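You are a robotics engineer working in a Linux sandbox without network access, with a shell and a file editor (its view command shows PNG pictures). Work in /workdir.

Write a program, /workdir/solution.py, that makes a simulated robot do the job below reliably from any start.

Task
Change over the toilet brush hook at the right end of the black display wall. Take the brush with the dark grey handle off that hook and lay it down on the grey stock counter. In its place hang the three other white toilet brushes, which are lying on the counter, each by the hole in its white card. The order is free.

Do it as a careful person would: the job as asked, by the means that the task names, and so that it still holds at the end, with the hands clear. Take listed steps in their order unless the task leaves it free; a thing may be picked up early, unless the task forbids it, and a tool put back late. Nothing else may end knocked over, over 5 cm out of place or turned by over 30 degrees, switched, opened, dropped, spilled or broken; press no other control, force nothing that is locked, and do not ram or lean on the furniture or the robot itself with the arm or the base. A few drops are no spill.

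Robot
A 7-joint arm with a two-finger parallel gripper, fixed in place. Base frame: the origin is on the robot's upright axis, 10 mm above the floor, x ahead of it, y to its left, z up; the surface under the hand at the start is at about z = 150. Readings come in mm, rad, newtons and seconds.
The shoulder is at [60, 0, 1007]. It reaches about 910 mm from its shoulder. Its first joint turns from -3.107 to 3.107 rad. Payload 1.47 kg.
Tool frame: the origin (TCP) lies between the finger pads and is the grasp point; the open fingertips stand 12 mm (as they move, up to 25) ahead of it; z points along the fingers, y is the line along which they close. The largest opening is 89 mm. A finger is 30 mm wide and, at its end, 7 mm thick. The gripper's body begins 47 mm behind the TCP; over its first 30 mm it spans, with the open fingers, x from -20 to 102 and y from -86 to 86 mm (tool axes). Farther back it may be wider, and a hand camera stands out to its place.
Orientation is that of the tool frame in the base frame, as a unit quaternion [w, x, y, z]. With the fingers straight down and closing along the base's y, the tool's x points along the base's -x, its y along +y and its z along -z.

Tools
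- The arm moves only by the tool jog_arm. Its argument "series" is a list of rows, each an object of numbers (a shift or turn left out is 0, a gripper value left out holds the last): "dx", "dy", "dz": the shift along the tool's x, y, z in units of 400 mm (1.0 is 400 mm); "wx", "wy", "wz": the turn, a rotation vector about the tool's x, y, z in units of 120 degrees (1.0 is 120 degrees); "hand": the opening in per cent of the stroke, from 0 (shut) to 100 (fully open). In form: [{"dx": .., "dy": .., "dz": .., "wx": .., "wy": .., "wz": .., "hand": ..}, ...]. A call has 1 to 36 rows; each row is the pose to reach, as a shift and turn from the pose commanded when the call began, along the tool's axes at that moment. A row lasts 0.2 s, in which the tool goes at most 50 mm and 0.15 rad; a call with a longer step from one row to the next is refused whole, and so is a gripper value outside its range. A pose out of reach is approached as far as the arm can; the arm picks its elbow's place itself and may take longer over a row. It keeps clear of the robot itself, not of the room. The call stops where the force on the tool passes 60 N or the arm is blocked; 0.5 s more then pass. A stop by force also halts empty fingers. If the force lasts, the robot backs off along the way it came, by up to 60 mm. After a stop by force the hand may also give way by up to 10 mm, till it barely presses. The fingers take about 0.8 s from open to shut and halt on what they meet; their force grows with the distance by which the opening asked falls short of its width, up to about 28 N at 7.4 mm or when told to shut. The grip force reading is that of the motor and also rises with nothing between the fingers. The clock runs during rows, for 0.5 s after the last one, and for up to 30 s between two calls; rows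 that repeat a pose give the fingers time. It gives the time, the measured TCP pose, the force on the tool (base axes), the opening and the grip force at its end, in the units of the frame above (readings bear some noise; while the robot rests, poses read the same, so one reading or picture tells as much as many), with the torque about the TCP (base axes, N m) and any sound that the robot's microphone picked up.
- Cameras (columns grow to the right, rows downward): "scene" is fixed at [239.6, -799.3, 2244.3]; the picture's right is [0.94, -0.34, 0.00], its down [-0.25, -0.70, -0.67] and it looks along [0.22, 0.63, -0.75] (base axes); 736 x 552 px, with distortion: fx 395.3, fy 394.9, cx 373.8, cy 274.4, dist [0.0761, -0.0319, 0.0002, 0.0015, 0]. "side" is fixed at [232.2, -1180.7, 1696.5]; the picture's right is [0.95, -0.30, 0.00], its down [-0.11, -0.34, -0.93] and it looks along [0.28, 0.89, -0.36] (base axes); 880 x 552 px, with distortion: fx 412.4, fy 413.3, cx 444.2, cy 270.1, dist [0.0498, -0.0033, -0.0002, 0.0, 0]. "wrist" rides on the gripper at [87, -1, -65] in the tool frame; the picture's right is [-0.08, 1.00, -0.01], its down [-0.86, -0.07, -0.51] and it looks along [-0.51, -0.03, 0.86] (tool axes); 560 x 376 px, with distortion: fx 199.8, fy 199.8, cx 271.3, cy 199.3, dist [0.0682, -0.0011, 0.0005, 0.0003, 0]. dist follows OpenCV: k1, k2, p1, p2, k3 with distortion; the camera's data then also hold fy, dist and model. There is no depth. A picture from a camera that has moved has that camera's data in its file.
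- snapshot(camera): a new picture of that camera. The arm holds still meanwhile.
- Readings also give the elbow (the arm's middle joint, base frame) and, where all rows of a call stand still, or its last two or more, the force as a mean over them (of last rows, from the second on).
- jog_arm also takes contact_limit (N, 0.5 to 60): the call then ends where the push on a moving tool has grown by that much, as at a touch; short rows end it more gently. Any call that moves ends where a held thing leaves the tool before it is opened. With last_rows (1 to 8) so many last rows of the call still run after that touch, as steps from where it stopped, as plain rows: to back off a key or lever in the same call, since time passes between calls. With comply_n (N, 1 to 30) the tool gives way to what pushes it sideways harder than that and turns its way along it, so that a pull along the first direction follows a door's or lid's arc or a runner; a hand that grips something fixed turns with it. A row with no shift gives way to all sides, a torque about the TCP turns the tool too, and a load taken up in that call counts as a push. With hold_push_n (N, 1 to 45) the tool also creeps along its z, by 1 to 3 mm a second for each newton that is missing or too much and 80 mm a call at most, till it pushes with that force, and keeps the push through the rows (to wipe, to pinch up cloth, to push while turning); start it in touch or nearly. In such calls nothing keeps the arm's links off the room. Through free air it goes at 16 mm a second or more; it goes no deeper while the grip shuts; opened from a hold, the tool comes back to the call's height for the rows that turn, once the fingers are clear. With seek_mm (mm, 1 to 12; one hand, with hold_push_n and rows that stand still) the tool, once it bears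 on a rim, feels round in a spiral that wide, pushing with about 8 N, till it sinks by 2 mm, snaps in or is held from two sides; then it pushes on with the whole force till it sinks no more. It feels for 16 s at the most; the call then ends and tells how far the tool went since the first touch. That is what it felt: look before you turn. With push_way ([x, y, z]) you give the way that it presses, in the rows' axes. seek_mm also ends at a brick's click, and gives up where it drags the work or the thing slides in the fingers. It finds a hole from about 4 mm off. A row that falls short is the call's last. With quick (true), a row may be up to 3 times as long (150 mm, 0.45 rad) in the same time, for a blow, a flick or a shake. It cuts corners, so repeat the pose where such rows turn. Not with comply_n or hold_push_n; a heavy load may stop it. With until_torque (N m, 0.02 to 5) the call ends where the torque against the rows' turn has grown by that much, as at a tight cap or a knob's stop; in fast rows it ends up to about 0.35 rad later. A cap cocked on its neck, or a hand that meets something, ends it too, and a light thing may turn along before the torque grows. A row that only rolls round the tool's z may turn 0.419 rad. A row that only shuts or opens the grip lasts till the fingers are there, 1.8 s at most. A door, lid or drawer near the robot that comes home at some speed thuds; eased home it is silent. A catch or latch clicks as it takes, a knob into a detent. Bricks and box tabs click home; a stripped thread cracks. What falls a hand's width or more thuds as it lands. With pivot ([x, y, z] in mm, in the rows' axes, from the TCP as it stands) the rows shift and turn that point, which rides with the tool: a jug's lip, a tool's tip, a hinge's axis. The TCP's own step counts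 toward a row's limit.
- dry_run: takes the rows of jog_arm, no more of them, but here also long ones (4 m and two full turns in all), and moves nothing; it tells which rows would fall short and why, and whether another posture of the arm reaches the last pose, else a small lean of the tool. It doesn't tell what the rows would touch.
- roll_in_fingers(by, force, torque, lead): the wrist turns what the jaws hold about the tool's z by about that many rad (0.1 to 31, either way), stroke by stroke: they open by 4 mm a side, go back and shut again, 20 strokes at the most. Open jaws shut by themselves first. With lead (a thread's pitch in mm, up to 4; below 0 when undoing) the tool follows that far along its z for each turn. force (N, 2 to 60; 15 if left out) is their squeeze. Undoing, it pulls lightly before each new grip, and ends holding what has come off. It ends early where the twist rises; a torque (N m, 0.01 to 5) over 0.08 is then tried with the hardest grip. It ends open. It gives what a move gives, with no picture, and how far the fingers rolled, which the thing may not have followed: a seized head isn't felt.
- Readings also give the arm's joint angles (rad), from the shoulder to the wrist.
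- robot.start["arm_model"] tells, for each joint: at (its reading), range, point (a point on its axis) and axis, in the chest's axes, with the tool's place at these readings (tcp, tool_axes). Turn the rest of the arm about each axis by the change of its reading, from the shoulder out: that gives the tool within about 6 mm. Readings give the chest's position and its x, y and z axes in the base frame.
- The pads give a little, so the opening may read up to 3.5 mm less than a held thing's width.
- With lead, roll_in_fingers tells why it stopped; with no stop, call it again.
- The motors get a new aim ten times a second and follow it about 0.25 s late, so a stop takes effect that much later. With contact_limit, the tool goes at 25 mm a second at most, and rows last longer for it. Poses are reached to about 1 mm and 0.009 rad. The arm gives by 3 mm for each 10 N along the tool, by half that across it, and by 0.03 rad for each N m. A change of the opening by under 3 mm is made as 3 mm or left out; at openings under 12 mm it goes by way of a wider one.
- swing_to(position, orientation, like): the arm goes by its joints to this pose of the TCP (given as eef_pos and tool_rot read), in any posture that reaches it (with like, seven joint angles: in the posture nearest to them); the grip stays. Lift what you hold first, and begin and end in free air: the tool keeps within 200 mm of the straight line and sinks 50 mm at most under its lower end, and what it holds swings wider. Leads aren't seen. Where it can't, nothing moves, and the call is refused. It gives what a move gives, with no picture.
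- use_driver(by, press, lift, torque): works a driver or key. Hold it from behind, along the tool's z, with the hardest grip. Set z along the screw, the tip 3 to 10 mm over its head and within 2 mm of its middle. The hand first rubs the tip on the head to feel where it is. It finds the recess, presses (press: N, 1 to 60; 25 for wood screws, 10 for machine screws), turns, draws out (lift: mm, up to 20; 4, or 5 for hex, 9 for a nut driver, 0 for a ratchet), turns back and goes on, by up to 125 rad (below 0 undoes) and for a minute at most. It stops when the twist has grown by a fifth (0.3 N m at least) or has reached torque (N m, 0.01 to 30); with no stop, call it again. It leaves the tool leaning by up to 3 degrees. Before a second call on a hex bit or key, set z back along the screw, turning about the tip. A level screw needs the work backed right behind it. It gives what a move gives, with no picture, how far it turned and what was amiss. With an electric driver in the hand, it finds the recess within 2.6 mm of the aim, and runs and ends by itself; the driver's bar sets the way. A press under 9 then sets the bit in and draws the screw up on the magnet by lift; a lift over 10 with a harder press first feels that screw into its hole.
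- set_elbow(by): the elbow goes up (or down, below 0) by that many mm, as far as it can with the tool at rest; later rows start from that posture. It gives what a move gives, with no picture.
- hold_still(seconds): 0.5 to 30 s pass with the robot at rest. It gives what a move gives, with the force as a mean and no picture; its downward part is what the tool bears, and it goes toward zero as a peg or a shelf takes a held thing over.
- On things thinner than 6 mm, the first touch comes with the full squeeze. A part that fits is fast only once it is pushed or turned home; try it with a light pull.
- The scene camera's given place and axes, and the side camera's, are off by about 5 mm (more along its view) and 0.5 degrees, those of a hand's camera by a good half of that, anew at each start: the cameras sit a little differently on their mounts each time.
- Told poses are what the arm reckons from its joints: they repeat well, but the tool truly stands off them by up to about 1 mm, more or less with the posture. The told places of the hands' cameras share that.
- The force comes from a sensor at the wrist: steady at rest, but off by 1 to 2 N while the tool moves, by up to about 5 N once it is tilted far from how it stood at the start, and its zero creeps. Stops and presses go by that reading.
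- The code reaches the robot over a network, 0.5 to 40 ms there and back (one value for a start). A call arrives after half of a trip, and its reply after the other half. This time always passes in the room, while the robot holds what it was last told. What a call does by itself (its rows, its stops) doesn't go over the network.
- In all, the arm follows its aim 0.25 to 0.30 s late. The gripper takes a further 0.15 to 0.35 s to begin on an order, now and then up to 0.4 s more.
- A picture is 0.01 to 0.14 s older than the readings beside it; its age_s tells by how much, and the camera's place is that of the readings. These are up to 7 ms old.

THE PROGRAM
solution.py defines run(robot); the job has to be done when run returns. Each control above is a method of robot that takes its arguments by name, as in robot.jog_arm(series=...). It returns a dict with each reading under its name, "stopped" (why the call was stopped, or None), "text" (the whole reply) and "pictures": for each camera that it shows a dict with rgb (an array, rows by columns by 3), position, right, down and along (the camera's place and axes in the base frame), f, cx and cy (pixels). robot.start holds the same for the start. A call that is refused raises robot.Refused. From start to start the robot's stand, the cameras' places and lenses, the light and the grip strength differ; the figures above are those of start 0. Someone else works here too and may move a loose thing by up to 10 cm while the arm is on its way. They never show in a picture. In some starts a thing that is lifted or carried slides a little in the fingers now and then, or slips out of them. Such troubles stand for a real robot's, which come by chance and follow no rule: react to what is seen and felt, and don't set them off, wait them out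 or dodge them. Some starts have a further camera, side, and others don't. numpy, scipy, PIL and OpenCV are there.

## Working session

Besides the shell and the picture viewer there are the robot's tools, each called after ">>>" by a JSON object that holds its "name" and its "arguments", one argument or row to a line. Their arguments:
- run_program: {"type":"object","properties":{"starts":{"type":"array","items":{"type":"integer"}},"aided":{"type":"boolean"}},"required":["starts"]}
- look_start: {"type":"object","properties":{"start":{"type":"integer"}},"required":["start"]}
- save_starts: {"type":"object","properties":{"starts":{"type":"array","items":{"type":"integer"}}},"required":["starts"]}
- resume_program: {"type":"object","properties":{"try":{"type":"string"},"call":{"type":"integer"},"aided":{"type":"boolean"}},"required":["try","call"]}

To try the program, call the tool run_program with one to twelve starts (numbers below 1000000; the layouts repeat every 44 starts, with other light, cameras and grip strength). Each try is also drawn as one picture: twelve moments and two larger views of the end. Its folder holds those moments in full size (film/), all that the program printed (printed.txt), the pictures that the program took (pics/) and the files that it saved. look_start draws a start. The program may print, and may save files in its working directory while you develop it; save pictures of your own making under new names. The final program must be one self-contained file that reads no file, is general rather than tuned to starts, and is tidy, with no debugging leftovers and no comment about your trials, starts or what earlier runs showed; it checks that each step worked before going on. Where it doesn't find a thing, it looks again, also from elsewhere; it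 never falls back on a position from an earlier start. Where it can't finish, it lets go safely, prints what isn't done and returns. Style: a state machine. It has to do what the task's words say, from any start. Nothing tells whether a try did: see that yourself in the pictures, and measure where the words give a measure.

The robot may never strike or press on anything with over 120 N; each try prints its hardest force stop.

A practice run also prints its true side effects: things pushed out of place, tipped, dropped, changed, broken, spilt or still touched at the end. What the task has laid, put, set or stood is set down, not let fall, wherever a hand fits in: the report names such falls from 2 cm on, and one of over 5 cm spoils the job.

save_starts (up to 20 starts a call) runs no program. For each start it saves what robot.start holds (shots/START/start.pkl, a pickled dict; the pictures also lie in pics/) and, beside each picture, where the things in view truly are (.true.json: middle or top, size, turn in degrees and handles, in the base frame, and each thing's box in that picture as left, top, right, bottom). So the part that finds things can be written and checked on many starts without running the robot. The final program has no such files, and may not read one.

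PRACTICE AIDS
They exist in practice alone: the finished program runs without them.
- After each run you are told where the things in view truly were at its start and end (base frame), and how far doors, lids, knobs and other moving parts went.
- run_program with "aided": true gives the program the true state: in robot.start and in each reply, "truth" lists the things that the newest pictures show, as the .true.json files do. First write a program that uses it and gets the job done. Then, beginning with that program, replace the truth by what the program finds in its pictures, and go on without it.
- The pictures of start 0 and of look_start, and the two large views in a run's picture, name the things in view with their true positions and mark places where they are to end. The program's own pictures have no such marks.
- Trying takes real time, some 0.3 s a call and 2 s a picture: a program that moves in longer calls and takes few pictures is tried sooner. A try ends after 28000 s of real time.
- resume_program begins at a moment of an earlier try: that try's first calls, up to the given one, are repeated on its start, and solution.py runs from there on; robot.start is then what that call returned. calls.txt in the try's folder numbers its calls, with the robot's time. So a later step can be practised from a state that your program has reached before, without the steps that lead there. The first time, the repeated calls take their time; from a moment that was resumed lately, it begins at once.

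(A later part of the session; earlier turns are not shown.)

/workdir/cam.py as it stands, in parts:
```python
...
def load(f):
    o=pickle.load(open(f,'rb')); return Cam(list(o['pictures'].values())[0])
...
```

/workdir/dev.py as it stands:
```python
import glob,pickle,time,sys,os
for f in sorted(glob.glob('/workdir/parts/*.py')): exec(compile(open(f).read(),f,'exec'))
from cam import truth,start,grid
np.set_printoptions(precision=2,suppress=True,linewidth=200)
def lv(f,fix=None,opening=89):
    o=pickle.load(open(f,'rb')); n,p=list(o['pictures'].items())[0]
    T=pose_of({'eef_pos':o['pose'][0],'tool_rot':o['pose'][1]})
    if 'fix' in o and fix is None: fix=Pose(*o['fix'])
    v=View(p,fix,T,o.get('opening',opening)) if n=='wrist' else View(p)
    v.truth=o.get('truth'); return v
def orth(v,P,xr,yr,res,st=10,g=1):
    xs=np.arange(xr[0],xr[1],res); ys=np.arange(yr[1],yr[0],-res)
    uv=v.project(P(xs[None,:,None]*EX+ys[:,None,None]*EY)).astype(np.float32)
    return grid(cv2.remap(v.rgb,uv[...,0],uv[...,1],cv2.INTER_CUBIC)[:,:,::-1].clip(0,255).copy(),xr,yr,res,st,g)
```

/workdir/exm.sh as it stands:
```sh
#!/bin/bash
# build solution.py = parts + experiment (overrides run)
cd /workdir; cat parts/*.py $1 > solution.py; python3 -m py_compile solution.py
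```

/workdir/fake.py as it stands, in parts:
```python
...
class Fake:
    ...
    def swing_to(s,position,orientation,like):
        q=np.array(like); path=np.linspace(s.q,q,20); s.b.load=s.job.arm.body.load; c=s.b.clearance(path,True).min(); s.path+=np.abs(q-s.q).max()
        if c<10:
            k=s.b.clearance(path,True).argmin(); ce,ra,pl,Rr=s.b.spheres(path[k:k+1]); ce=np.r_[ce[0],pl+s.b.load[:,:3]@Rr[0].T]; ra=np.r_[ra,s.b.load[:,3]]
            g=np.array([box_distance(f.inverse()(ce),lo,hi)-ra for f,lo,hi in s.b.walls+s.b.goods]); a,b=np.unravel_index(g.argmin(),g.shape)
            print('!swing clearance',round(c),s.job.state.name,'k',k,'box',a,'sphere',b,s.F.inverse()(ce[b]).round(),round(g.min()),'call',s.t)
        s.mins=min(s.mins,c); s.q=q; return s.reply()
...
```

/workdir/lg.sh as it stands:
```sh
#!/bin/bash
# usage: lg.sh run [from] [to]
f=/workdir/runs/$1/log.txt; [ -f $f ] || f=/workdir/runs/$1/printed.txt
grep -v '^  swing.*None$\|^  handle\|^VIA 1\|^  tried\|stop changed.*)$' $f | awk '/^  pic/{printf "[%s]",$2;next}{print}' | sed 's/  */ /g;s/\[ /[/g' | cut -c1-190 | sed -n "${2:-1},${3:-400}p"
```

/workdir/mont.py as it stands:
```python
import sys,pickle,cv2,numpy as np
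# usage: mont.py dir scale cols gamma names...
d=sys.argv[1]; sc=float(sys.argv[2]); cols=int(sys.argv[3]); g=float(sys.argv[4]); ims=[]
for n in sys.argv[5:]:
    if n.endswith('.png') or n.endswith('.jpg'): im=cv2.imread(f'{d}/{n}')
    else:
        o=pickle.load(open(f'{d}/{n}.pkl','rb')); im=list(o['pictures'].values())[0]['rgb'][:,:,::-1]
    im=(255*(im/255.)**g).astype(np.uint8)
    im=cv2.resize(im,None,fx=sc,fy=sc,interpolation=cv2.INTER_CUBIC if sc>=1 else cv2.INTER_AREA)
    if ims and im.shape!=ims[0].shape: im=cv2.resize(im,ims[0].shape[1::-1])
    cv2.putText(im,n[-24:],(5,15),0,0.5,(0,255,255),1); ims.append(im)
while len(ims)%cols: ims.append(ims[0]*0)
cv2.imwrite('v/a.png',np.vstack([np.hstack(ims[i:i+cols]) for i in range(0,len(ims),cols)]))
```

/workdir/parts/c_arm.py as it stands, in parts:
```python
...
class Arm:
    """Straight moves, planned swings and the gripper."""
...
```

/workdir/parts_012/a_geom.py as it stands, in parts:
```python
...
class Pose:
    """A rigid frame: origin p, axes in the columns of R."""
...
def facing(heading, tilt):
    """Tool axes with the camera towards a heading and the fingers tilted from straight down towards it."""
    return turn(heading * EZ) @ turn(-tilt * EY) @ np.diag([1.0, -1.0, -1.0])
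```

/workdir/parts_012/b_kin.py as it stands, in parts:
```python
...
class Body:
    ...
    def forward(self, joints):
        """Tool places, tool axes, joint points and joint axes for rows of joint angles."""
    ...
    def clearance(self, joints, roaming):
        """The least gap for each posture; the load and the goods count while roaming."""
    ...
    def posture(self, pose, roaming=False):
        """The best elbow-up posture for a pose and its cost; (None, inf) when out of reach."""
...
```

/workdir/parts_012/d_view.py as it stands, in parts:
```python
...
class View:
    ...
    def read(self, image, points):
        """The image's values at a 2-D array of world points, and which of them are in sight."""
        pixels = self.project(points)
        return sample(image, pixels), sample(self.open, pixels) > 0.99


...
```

View /workdir/v/a.png

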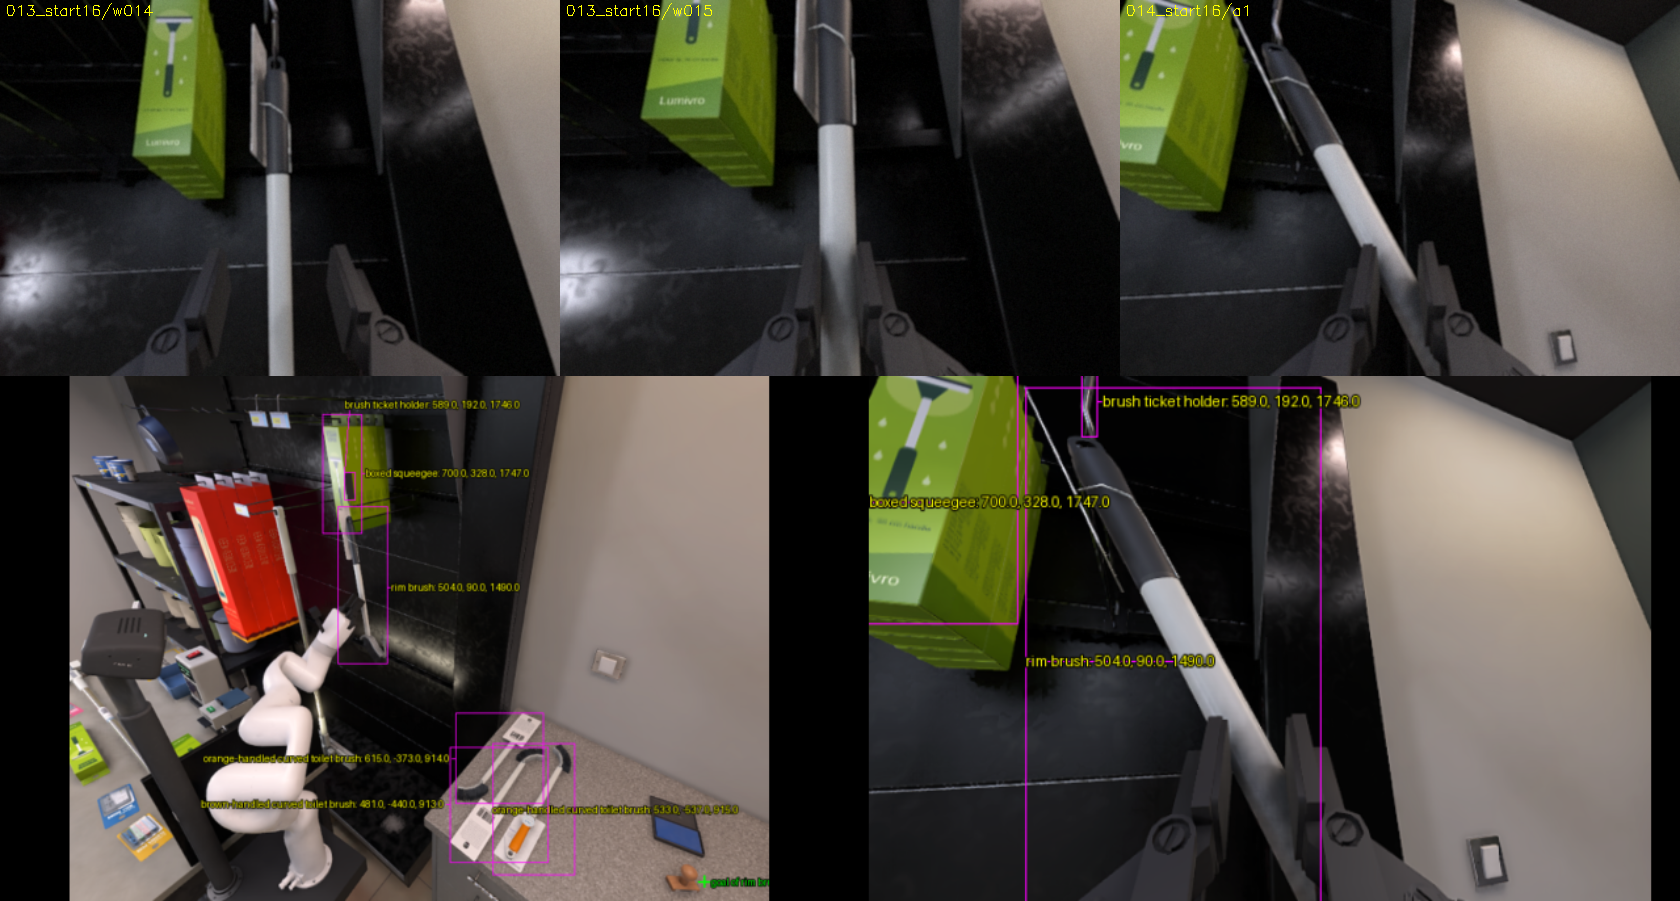

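```bash
cd /workdir && ls runs/013_start24/*.png; python3 mont.py runs 0.75 3 1 013_start21/map019.png 013_start21/map024.png 013_start21/map054.png 013_start6/map019.png 013_start6/map043.png 013_start24/map019.png; cp v/a.png v/b.png;  python3 mont.py runs 0.9 3 1 013_start21/w016 013_start21/w017 013_start21/w018 013_start21/w020 013_start21/w050 013_start21/w052
```

```text
runs/013_start24/film.png
runs/013_start24/map019.png
```

View /workdir/v/b.png

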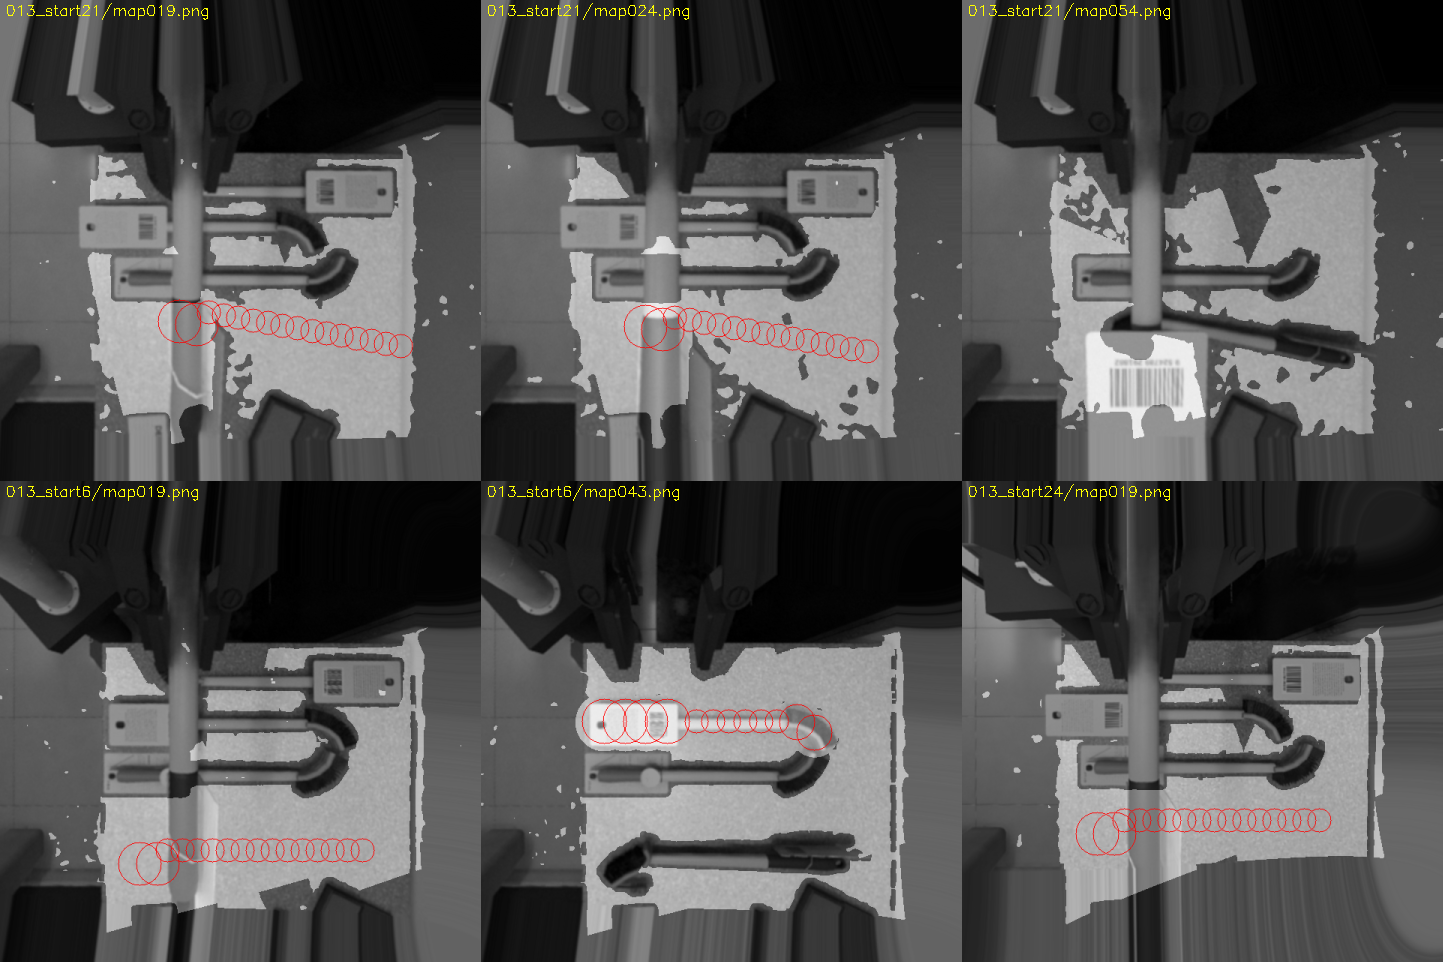

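View /workdir/v/a.png

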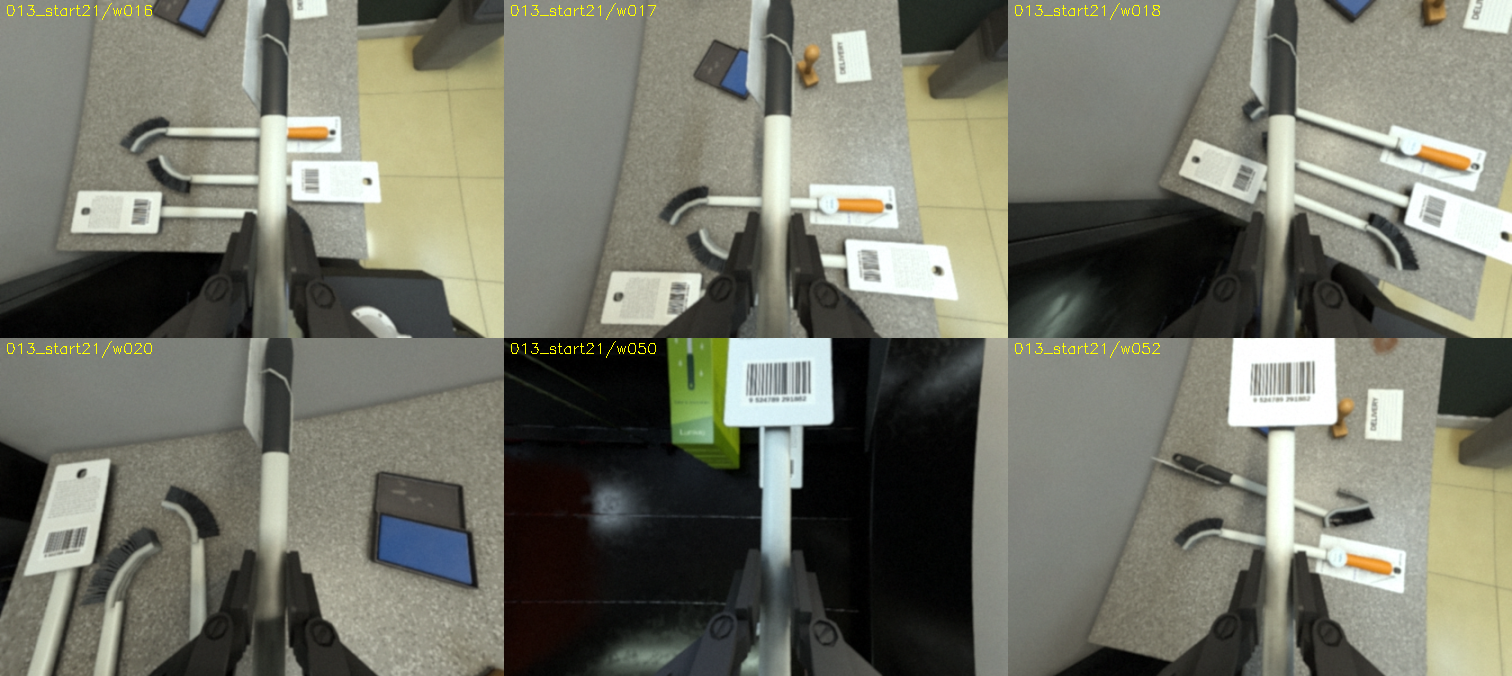

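```bash
cd /workdir && grep -h "^counter\|^calib" runs/013*/printed.txt | cut -c1-70; grep -n "== PICK 247" -A14 runs/013_start21/printed.txt | cut -c1-170; cat runs/01[23]*/printed.txt | grep "^  swing" | awk '{print $7}' | sort -n | uniq -c | tail -12; ./lg.sh 013_start24 7 24
```

```text
calib [ 0.64  0.26 -5.89] [-0.16  0.08  0.03] h 902.51 n [150, 143, 13
counter [-125.7 -648.9 -748.5] [ 0.   0.  -0.4]
calib [ 1.31  0.19 -2.81] [-0.14  0.16  0.25] h 919.13 n [174, 151, 12
counter [ -98.6 -651.6 -747.9] [0.  0.  0.1]
calib [ 0.9  -0.56  2.3 ] [-0.21  0.01 -0.29] h 913.5 n [101, 121, 103
counter [-109.4 -641.2 -750.5] [ 0.   0.  -0.4]
calib [0.82 0.52 2.57] [-0.05 -0.02  0.1 ] h 910.52 n [138, 147, 141, 
counter [-109.9 -637.6 -748.5] [ 0.  0. -0.]
192:== PICK 247.5
193-VIA 1 lack 14 off 1.58 [36. 54.]
194-VIA 2 lack 4 off 1.53 [36. 54.] [ 1.71 -0.82 -0.3   2.57 -2.48  1.71  1.71] [-2.64 -1.44  0.6   2.03  1.01  1.72 -0.19]
195-  swing 3.9 s dq 1.57 qerr 0.09 perr [-1.3 -0.2 -0.1] None
196-  swing 2.8 s dq 1.22 qerr 0.01 perr [-0.1  0.7  0.7] None
197-  swing 2.1 s dq 1.22 qerr 0.06 perr [-0.1  0.2  0.5] None
198-  swing 2.2 s dq 1.34 qerr 0.05 perr [-0.3  0.7 -0.1] None
199-  swing 1.6 s dq 1.34 qerr 0.82 perr [0.1 0.7 0.1] None
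200-  pic 42
201-VIA 1 lack 0 off 0.14 [11. 63.]
202-  swing 2.1 s dq 0.5 qerr 0.02 perr [-0.3 -0.  -0.7] None
203-  swing 1.5 s dq 0.56 qerr 0.02 perr [0.1 0.2 0.4] None
204-  pic 43
205-  swing 2.1 s dq 0.4 qerr 0.0 perr [-0.7 -1.1 -0.6] None
206-  pic 44
      1 0.61
      1 0.62
      1 0.64
      1 0.65
      1 0.74
      1 0.82
      1 0.95
      1 1.01
      1 1.07
      1 1.85
      1 2.03
      1 4.84
== FIND_OLD 20.0
[6][7][8]hanging [('[-110.5 4.4 -137.7] [-0.4 0.9 -0.4]', 0.92)]
[9][10][11][12][13]old [-112.1 2. -140.3] [0.8 0.4 -0.4] 0.94 eye [-111.2 0.2 -3.8] [0. 0. -0.4] hook [-134.4 1.5 -2.4] [-0. -0.1 -0.4] 0.98
== UNHOOK 49.0
[14] grip 19.6 [-1.6, 1.1, -2.5] 28.0
[15] held [0.94, 0.89] hole [150.1 0.5 179.3] d [0.1 -0.8 -1. ] [0. 0.5 0. ] 19.6
 depth 26.312356373848274 [-110.2 1.2 -140.3] [0.7 0.9 -0.4]
== LAY_DOWN 66.7
[16][17][18][19] held [0.62, 0.89] hole [145.2 0.3 183.1] d [-0.6 0.6 -0.8] [-0. 1.4 -0.1] 19.6
 place [-130.8 -841. -732.5] [0. 0. -0.4]
[20] held [0.94, 0.89] hole [141.7 2.1 190.7] d [3.1 -0.5 -1.7] [-0. 1.5 -0.3] 19.6
 laid at 0.8 True [1.4, 0.0, 1.3]
[21] old lies [-36. -841.3 -741.8] [0. 0.1 0.2] 0.8888888888888888
== MEASURE_HOOK 99.3
[22][23][24]hook [-135.1 1.5 -2. ] [0. -0.2 -0.4] 0.98
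 without 0 [-131.5 2.6 -1.6] [0. -0.1 -0.4]
 without 1 [-134.2 1.3 -2.8] [0. -0.2 -0.4]
 without 2 [-137.8 -0.5 -2.2] [-0. -0.1 -0.4]
```

```bash
cd /workdir && for f in runs/01[23]*/printed.txt; do awk -v f=$f '/^==/{s=$2" "$3} /^  swing/{if($7>0.35) print substr(f,6,11),s,NR,$0}' $f; done | cut -c1-120; cat > t18.py <<'E'
exec(open('dev.py').read())
for r,ns in (('013_start21',range(1,45)),('013_start24',range(1,30))):
    for n in ns:
        q=pickle.load(open(f'runs/{r}/w{n:03d}.pkl','rb'))['q']
        if n in (1,2,3,4,5,6,7,8,9,10,11,12,13,14,16,22,23,24,27,28,29,42): print(r,n,q)
E
python3 t18.py
```

```text
012_start28 FIND_OLD 21.2 57   swing 3.8 s dq 1.56 qerr 2.03 perr [ 0.1 -0.6  0.1] None
013_start16 LAY_DOWN 57.8 56   swing 1.1 s dq 1.92 qerr 1.85 perr [ 42.3 430.5 245.1] the held thing left the tool; the 
013_start21 FIND_OLD 22.5 41   swing 1.8 s dq 1.39 qerr 1.01 perr [-0.5  0.1 -0.4] None
013_start21 LAY_DOWN 78.8 71   swing 1.5 s dq 0.95 qerr 0.56 perr [-0.   0.1 -0.6] None
013_start21 LAY_DOWN 110.2 92   swing 2.7 s dq 0.92 qerr 0.62 perr [ 0.  -0.7  0.1] None
013_start21 MEASURE_HOOK 141.7 117   swing 5.5 s dq 1.85 qerr 4.84 perr [ 0.2 -0.1  0.5] None
013_start21 MEASURE_HOOK 141.7 126   swing 2.2 s dq 1.13 qerr 0.95 perr [ 0.5 -0.  -0.1] None
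013_start21 PICK 168.9 139   swing 2.5 s dq 2.03 qerr 0.56 perr [-0.  0. -0.] None
013_start21 HANG 205.5 177   swing 1.9 s dq 0.61 qerr 0.65 perr [ 1.  -0.2  0. ] None
013_start21 PICK 247.5 199   swing 1.6 s dq 1.34 qerr 0.82 perr [0.1 0.7 0.1] None
013_start21 LAY_DOWN 313.9 247   swing 2.4 s dq 1.81 qerr 0.61 perr [ 0.5  0.2 -0.8] None
013_start21 LAY_DOWN 340.2 274   swing 2.3 s dq 1.03 qerr 0.64 perr [-0.4 -1.   0.5] None
013_start24 HANG 141.8 140   swing 1.5 s dq 0.29 qerr 0.4 perr [-0.5  0.2 -0.1] None
013_start24 HANG 212.7 197   swing 1.4 s dq 0.36 qerr 0.42 perr [-0.2 -0.8 -0.2] None
013_start6/ FIND_OLD 20.0 37   swing 1.5 s dq 1.11 qerr 0.74 perr [-0.3 -0.3 -0.3] None
013_start6/ FIND_OLD 20.0 44   swing 3.7 s dq 0.43 qerr 1.07 perr [ 0.2  0.5 -0.5] None
013_start21 1 [ 0.42 -0.81 -0.58  2.07 -1.03  1.71  1.41]
013_start21 2 [-0.83 -0.16 -0.02  1.84 -0.44  0.93  0.76]
013_start21 3 [-0.44 -0.28  0.    1.93 -0.5   1.1   0.97]
013_start21 4 [-1.19 -0.26 -0.04  2.03  0.69  1.17 -1.4 ]
013_start21 5 [-0.96 -0.11  0.06  1.56 -0.05  1.62 -2.43]
013_start21 6 [-1.57 -0.58  0.24  2.24  2.23  2.42 -1.22]
013_start21 7 [-1.74 -0.42 -0.07  2.05  2.08  2.47 -1.17]
013_start21 8 [-1.62 -0.46 -0.05  1.62  1.97  2.32 -0.99]
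013_start21 9 [ 0.94 -0.69  0.02  1.81 -2.    0.87  1.46]
013_start21 10 [ 1.65 -0.96 -0.29  2.   -2.34  1.02  1.33]
013_start21 11 [ 1.87 -1.04 -0.27  2.3  -2.49  1.5   1.26]
013_start21 12 [ 1.23 -1.14 -0.3   2.44 -2.57  0.89  1.86]
013_start21 13 [ 1.3  -0.81  0.03  2.4  -2.17  1.43  1.71]
013_start21 14 [ 0.79 -0.78  0.31  2.46 -2.23  1.31  2.07]
013_start21 16 [-2.08 -1.03  0.71  2.09  0.52  1.28  0.18]
013_start21 22 [-0.82 -0.05  0.01  1.57 -0.36  1.28  0.86]
013_start21 23 [-0.46 -0.21  0.    1.83 -0.48  1.13  0.94]
013_start21 24 [-0.46 -0.21  0.    1.83 -0.48  1.13  0.94]
013_start21 27 [-0.96 -0.67  0.87  1.05  2.39 -0.64 -2.16]
013_start21 28 [ 0.8  -0.83 -0.11  1.91 -2.16  0.5   1.76]
013_start21 29 [ 1.97 -1.09 -0.29  2.31 -2.54  1.54  1.19]
013_start21 42 [-1.81 -0.87  0.65  2.12  0.27  1.19  0.39]
013_start24 1 [ 0.22 -0.57 -0.61  1.98 -0.9   1.48  1.3 ]
013_start24 2 [-0.73  0.01 -0.13  1.66 -0.44  0.95  0.75]
013_start24 3 [-0.55 -0.13  0.05  1.79 -0.47  1.07  0.93]
013_start24 4 [-1.1  -0.11 -0.08  1.88  0.69  1.14 -1.36]
013_start24 5 [-0.91  0.06  0.04  1.38 -0.06  1.64 -2.4 ]
013_start24 6 [-1.45 -0.41  0.23  2.1   2.11  2.31 -1.36]
013_start24 7 [-1.6  -0.33 -0.07  1.96  2.01  2.35 -1.27]
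013_start24 8 [-1.56 -0.36  0.01  1.54  1.89  2.21 -1.07]
013_start24 9 [ 1.86 -0.78 -0.28  1.76 -2.27  1.5   0.99]
013_start24 10 [ 2.   -1.16 -0.31  2.   -2.3   1.23  0.97]
013_start24 11 [ 1.27 -0.98 -0.29  2.23 -2.63  1.03  1.73]
013_start24 12 [ 0.93 -1.15 -0.31  2.38 -2.36  0.55  1.83]
013_start24 13 [ 0.34 -0.98  0.29  2.35 -2.1   0.7   2.1 ]
013_start24 14 [ 0.52 -0.85  0.29  2.48 -2.33  1.1   2.27]
013_start24 16 [-1.52 -0.55  0.57  2.02 -0.09  1.1   0.7 ]
013_start24 22 [ 1.89 -0.8  -0.28  1.78 -2.29  1.52  0.97]
013_start24 23 [ 1.94 -1.15 -0.31  2.   -2.27  1.19  0.99]
013_start24 24 [ 1.26 -0.99 -0.29  2.24 -2.63  1.03  1.74]
013_start24 27 [-0.49 -0.12  0.01  1.75 -0.47  1.1   0.93]
013_start24 28 [-0.79 -0.15 -0.12  2.12  0.69  0.79 -1.26]
013_start24 29 [-0.75 -0.07 -0.13  2.25  0.85  0.62 -1.45]
```

```bash
cd /workdir && cat > ex5.py <<'E'
def run(robot):
    np.set_printoptions(precision=2, suppress=True, linewidth=200)
    a=Arm(robot); b=a.body
    def go(q,tag=""):
        q=np.array(q,float); p,R,_,_=b.forward(q); x,y,z,w=Rotation.from_matrix(R[0]).as_quat().tolist()
        try:
            a.reading=robot.swing_to(position=p[0].tolist(),orientation=[w,x,y,z],like=q.tolist())
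            print(tag,q,"cl",b.clearance(q[None],False).round(),"err",a.joints-q if np.abs(a.joints-q).max()>.1 else np.abs(a.joints-q).max().round(2)); return True
        except robot.Refused as e: print(tag,q,"cl",b.clearance(q[None],False).round(),e); return False
    B=np.array([-1.23,-0.13,-0.08,1.96,2.,2.02,-1.37]); T=np.array([-1.67,-0.8,0,2.29,2.07,2.38,-1.15])
    go([-0.8,0,0,1.6,0,1.4,-1.4]); go([-1,0,0,1.8,1,1.7,-1.4]); go(B)
    print(a.reading["text"][:300])
    for j,d in ((0,0),(0,-.5),(0,.3),(1,.2),(3,-.25),(4,-.4),(5,-.4),(6,.8),(2,.3),(2,-.3)):
        q=T.copy(); q[j]+=d
        if go(q,f"j{j}"): go(B," back") or go((B+a.joints)/2) and go(B)
    # room check: fingers 6 mm into the counter
    go([-1,0,0,1.8,1,1.7,-1.4]); go([-0.9,0.2,0,1.4,0,1.4,-1.4])
    for z in (1000,935,917):
        P=Pose((400,-490,z),facing(0,0)); go(b.posture(P)[0],f"z{z}"); print(a.reading["force"],a.reading["stopped"])
E
./exm.sh ex5.py
```

```text
(no output)
```

>>> {"name": "run_program", "arguments": {
  "starts": [28],
  "aided": true
}}

```text
start 28: the program ran to its end; ended at 41 s after 26 calls; force stops 0; side effects: none; picture: runs/015_start28/film.png
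truly, at the start (base frame, mm): rim brush middle [496.0, 325.0, 1458.0], turned -90.0 degrees; orange-handled curved toilet brush middle [493.0, -383.0, 924.0], turned 90.0 degrees; brush hook top [605.0, 341.0, 1661.0], turned -90.0 degrees; orange-handled curved toilet brush middle [560.0, -212.0, 923.0], turned 90.0 degrees; brown-handled curved toilet brush middle [433.0, -291.0, 922.0], turned -90.0 degrees
truly, at the end (base frame, mm): rim brush middle [496.0, 325.0, 1458.0], turned -90.0 degrees; orange-handled curved toilet brush middle [493.0, -383.0, 924.0], turned 90.0 degrees; brush hook top [605.0, 341.0, 1661.0], turned -90.0 degrees; orange-handled curved toilet brush middle [560.0, -212.0, 923.0], turned 90.0 degrees; brown-handled curved toilet brush middle [433.0, -291.0, 922.0], turned -90.0 degrees; top stock counter drawer middle [467.0, -401.0, 780.0], slid to 0.0 (shut 0.0, open 475.0); delivery card middle [330.0, -729.0, 913.0], turned -86.0 degrees; rubber stamp middle [503.0, -731.0, 950.0], turned -31.0 degrees; second stock counter drawer middle [467.0, -401.0, 637.0], slid to 0.0 (shut 0.0, open 475.0); ink pad middle [697.0, -681.0, 919.0], turned -38.0 degrees
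truly, parts that move: top stock counter drawer slides from 0 (shut) to 475 (open) mm: 0 at the start, 0 to 0 on the way, 0 at the end; light switch rocker turns from -7 (shut) to 7 (open) degrees: 7 at the start, 7 to 7 on the way, 7 at the end; second stock counter drawer slides from 0 (shut) to 475 (open) mm: 0 at the start, 0 to 0 on the way, 0 at the end; third stock counter drawer slides from 0 (shut) to 475 (open) mm: 0 at the start, 0 to 0 on the way, 0 at the end
 [-0.8  0.   0.   1.6  0.   1.4 -1.4] cl [100.] err [ 0.17  0.   -0.17 -0.    0.    0.    0.  ]
 [-1.   0.   0.   1.8  1.   1.7 -1.4] cl [100.] err [ 0.28  0.   -0.28 -0.    0.    0.    0.  ]
 [-1.23 -0.13 -0.08  1.96  2.    2.02 -1.37] cl [91.] err [ 0.12 -0.   -0.11 -0.   -0.02 -0.02 -0.  ]
time: 6.8
eef_pos: [371.5, -283.8, 1406.0]
tool_rot: [-0.374, 0.502, 0.095, 0.774]
force: [-0.2, 0.1, 0.1]
ft_torque: [-0.03, 0.05, -0.29]
grip_width: 88.8
gripper_force: 0.0
joint angles: [-1.114, -0.134, -0.188, 1.958, 1.983, 2.005, -1.372]
elbow: [55.9, -15.0, 1304.1]
chest position: [-0.1, 0.0, 
j0 [-1.67 -0.8   0.    2.29  2.07  2.38 -1.15] cl [51.] err 0.05
 back [-1.23 -0.13 -0.08  1.96  2.    2.02 -1.37] cl [91.] err 0.05
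j0 [-2.17 -0.8   0.    2.29  2.07  2.38 -1.15] cl [70.] err [ 0.11 -0.   -0.05 -0.01 -0.07 -0.07 -0.04]
 back [-1.23 -0.13 -0.08  1.96  2.    2.02 -1.37] cl [91.] err 0.04
j0 [-1.37 -0.8   0.    2.29  2.07  2.38 -1.15] cl [-1.] it found no way there; nothing moved
j1 [-1.67 -0.6   0.    2.29  2.07  2.38 -1.15] cl [53.] err 0.07
 back [-1.23 -0.13 -0.08  1.96  2.    2.02 -1.37] cl [91.] err 0.03
j3 [-1.67 -0.8   0.    2.04  2.07  2.38 -1.15] cl [51.] err 0.01
 back [-1.23 -0.13 -0.08  1.96  2.    2.02 -1.37] cl [91.] err 0.04
j4 [-1.67 -0.8   0.    2.29  1.67  2.38 -1.15] cl [51.] it found no way there; nothing moved
j5 [-1.67 -0.8   0.    2.29  2.07  1.98 -1.15] cl [51.] err 0.09
 back [-1.23 -0.13 -0.08  1.96  2.    2.02 -1.37] cl [91.] err 0.03
j6 [-1.67 -0.8   0.    2.29  2.07  2.38 -0.35] cl [51.] err 0.08
 back [-1.23 -0.13 -0.08  1.96  2.    2.02 -1.37] cl [91.] err 0.02
j2 [-1.67 -0.8   0.3   2.29  2.07  2.38 -1.15] cl [67.] err [ 0.1   0.02 -0.05 -0.   -0.07 -0.06 -0.04]
 back [-1.23 -0.13 -0.08  1.96  2.    2.02 -1.37] cl [91.] err 0.04
j2 [-1.67 -0.8  -0.3   2.29  2.07  2.38 -1.15] cl [28.] err 0.09
 back [-1.23 -0.13 -0.08  1.96  2.    2.02 -1.37] cl [91.] err 0.03
 [-1.   0.   0.   1.8  1.   1.7 -1.4] cl [100.] err 0.04
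 [-0.9  0.2  0.   1.4  0.   1.4 -1.4] cl [100.] err 0.01
z1000 [-0.96  0.43  0.    1.38  0.    1.33 -0.96] cl [100.] err 0.0
[-0.3, 0.0, -0.5] None
z935 [-0.96  0.45  0.    1.53  0.    1.16 -0.96] cl [100.] err 0.01
[0.3, 0.0, 0.5] None
z917 [-0.96  0.47  0.    1.56  0.    1.12 -0.96] cl [100.] err 0.01
[-1.4, 1.6, 8.6] None
```

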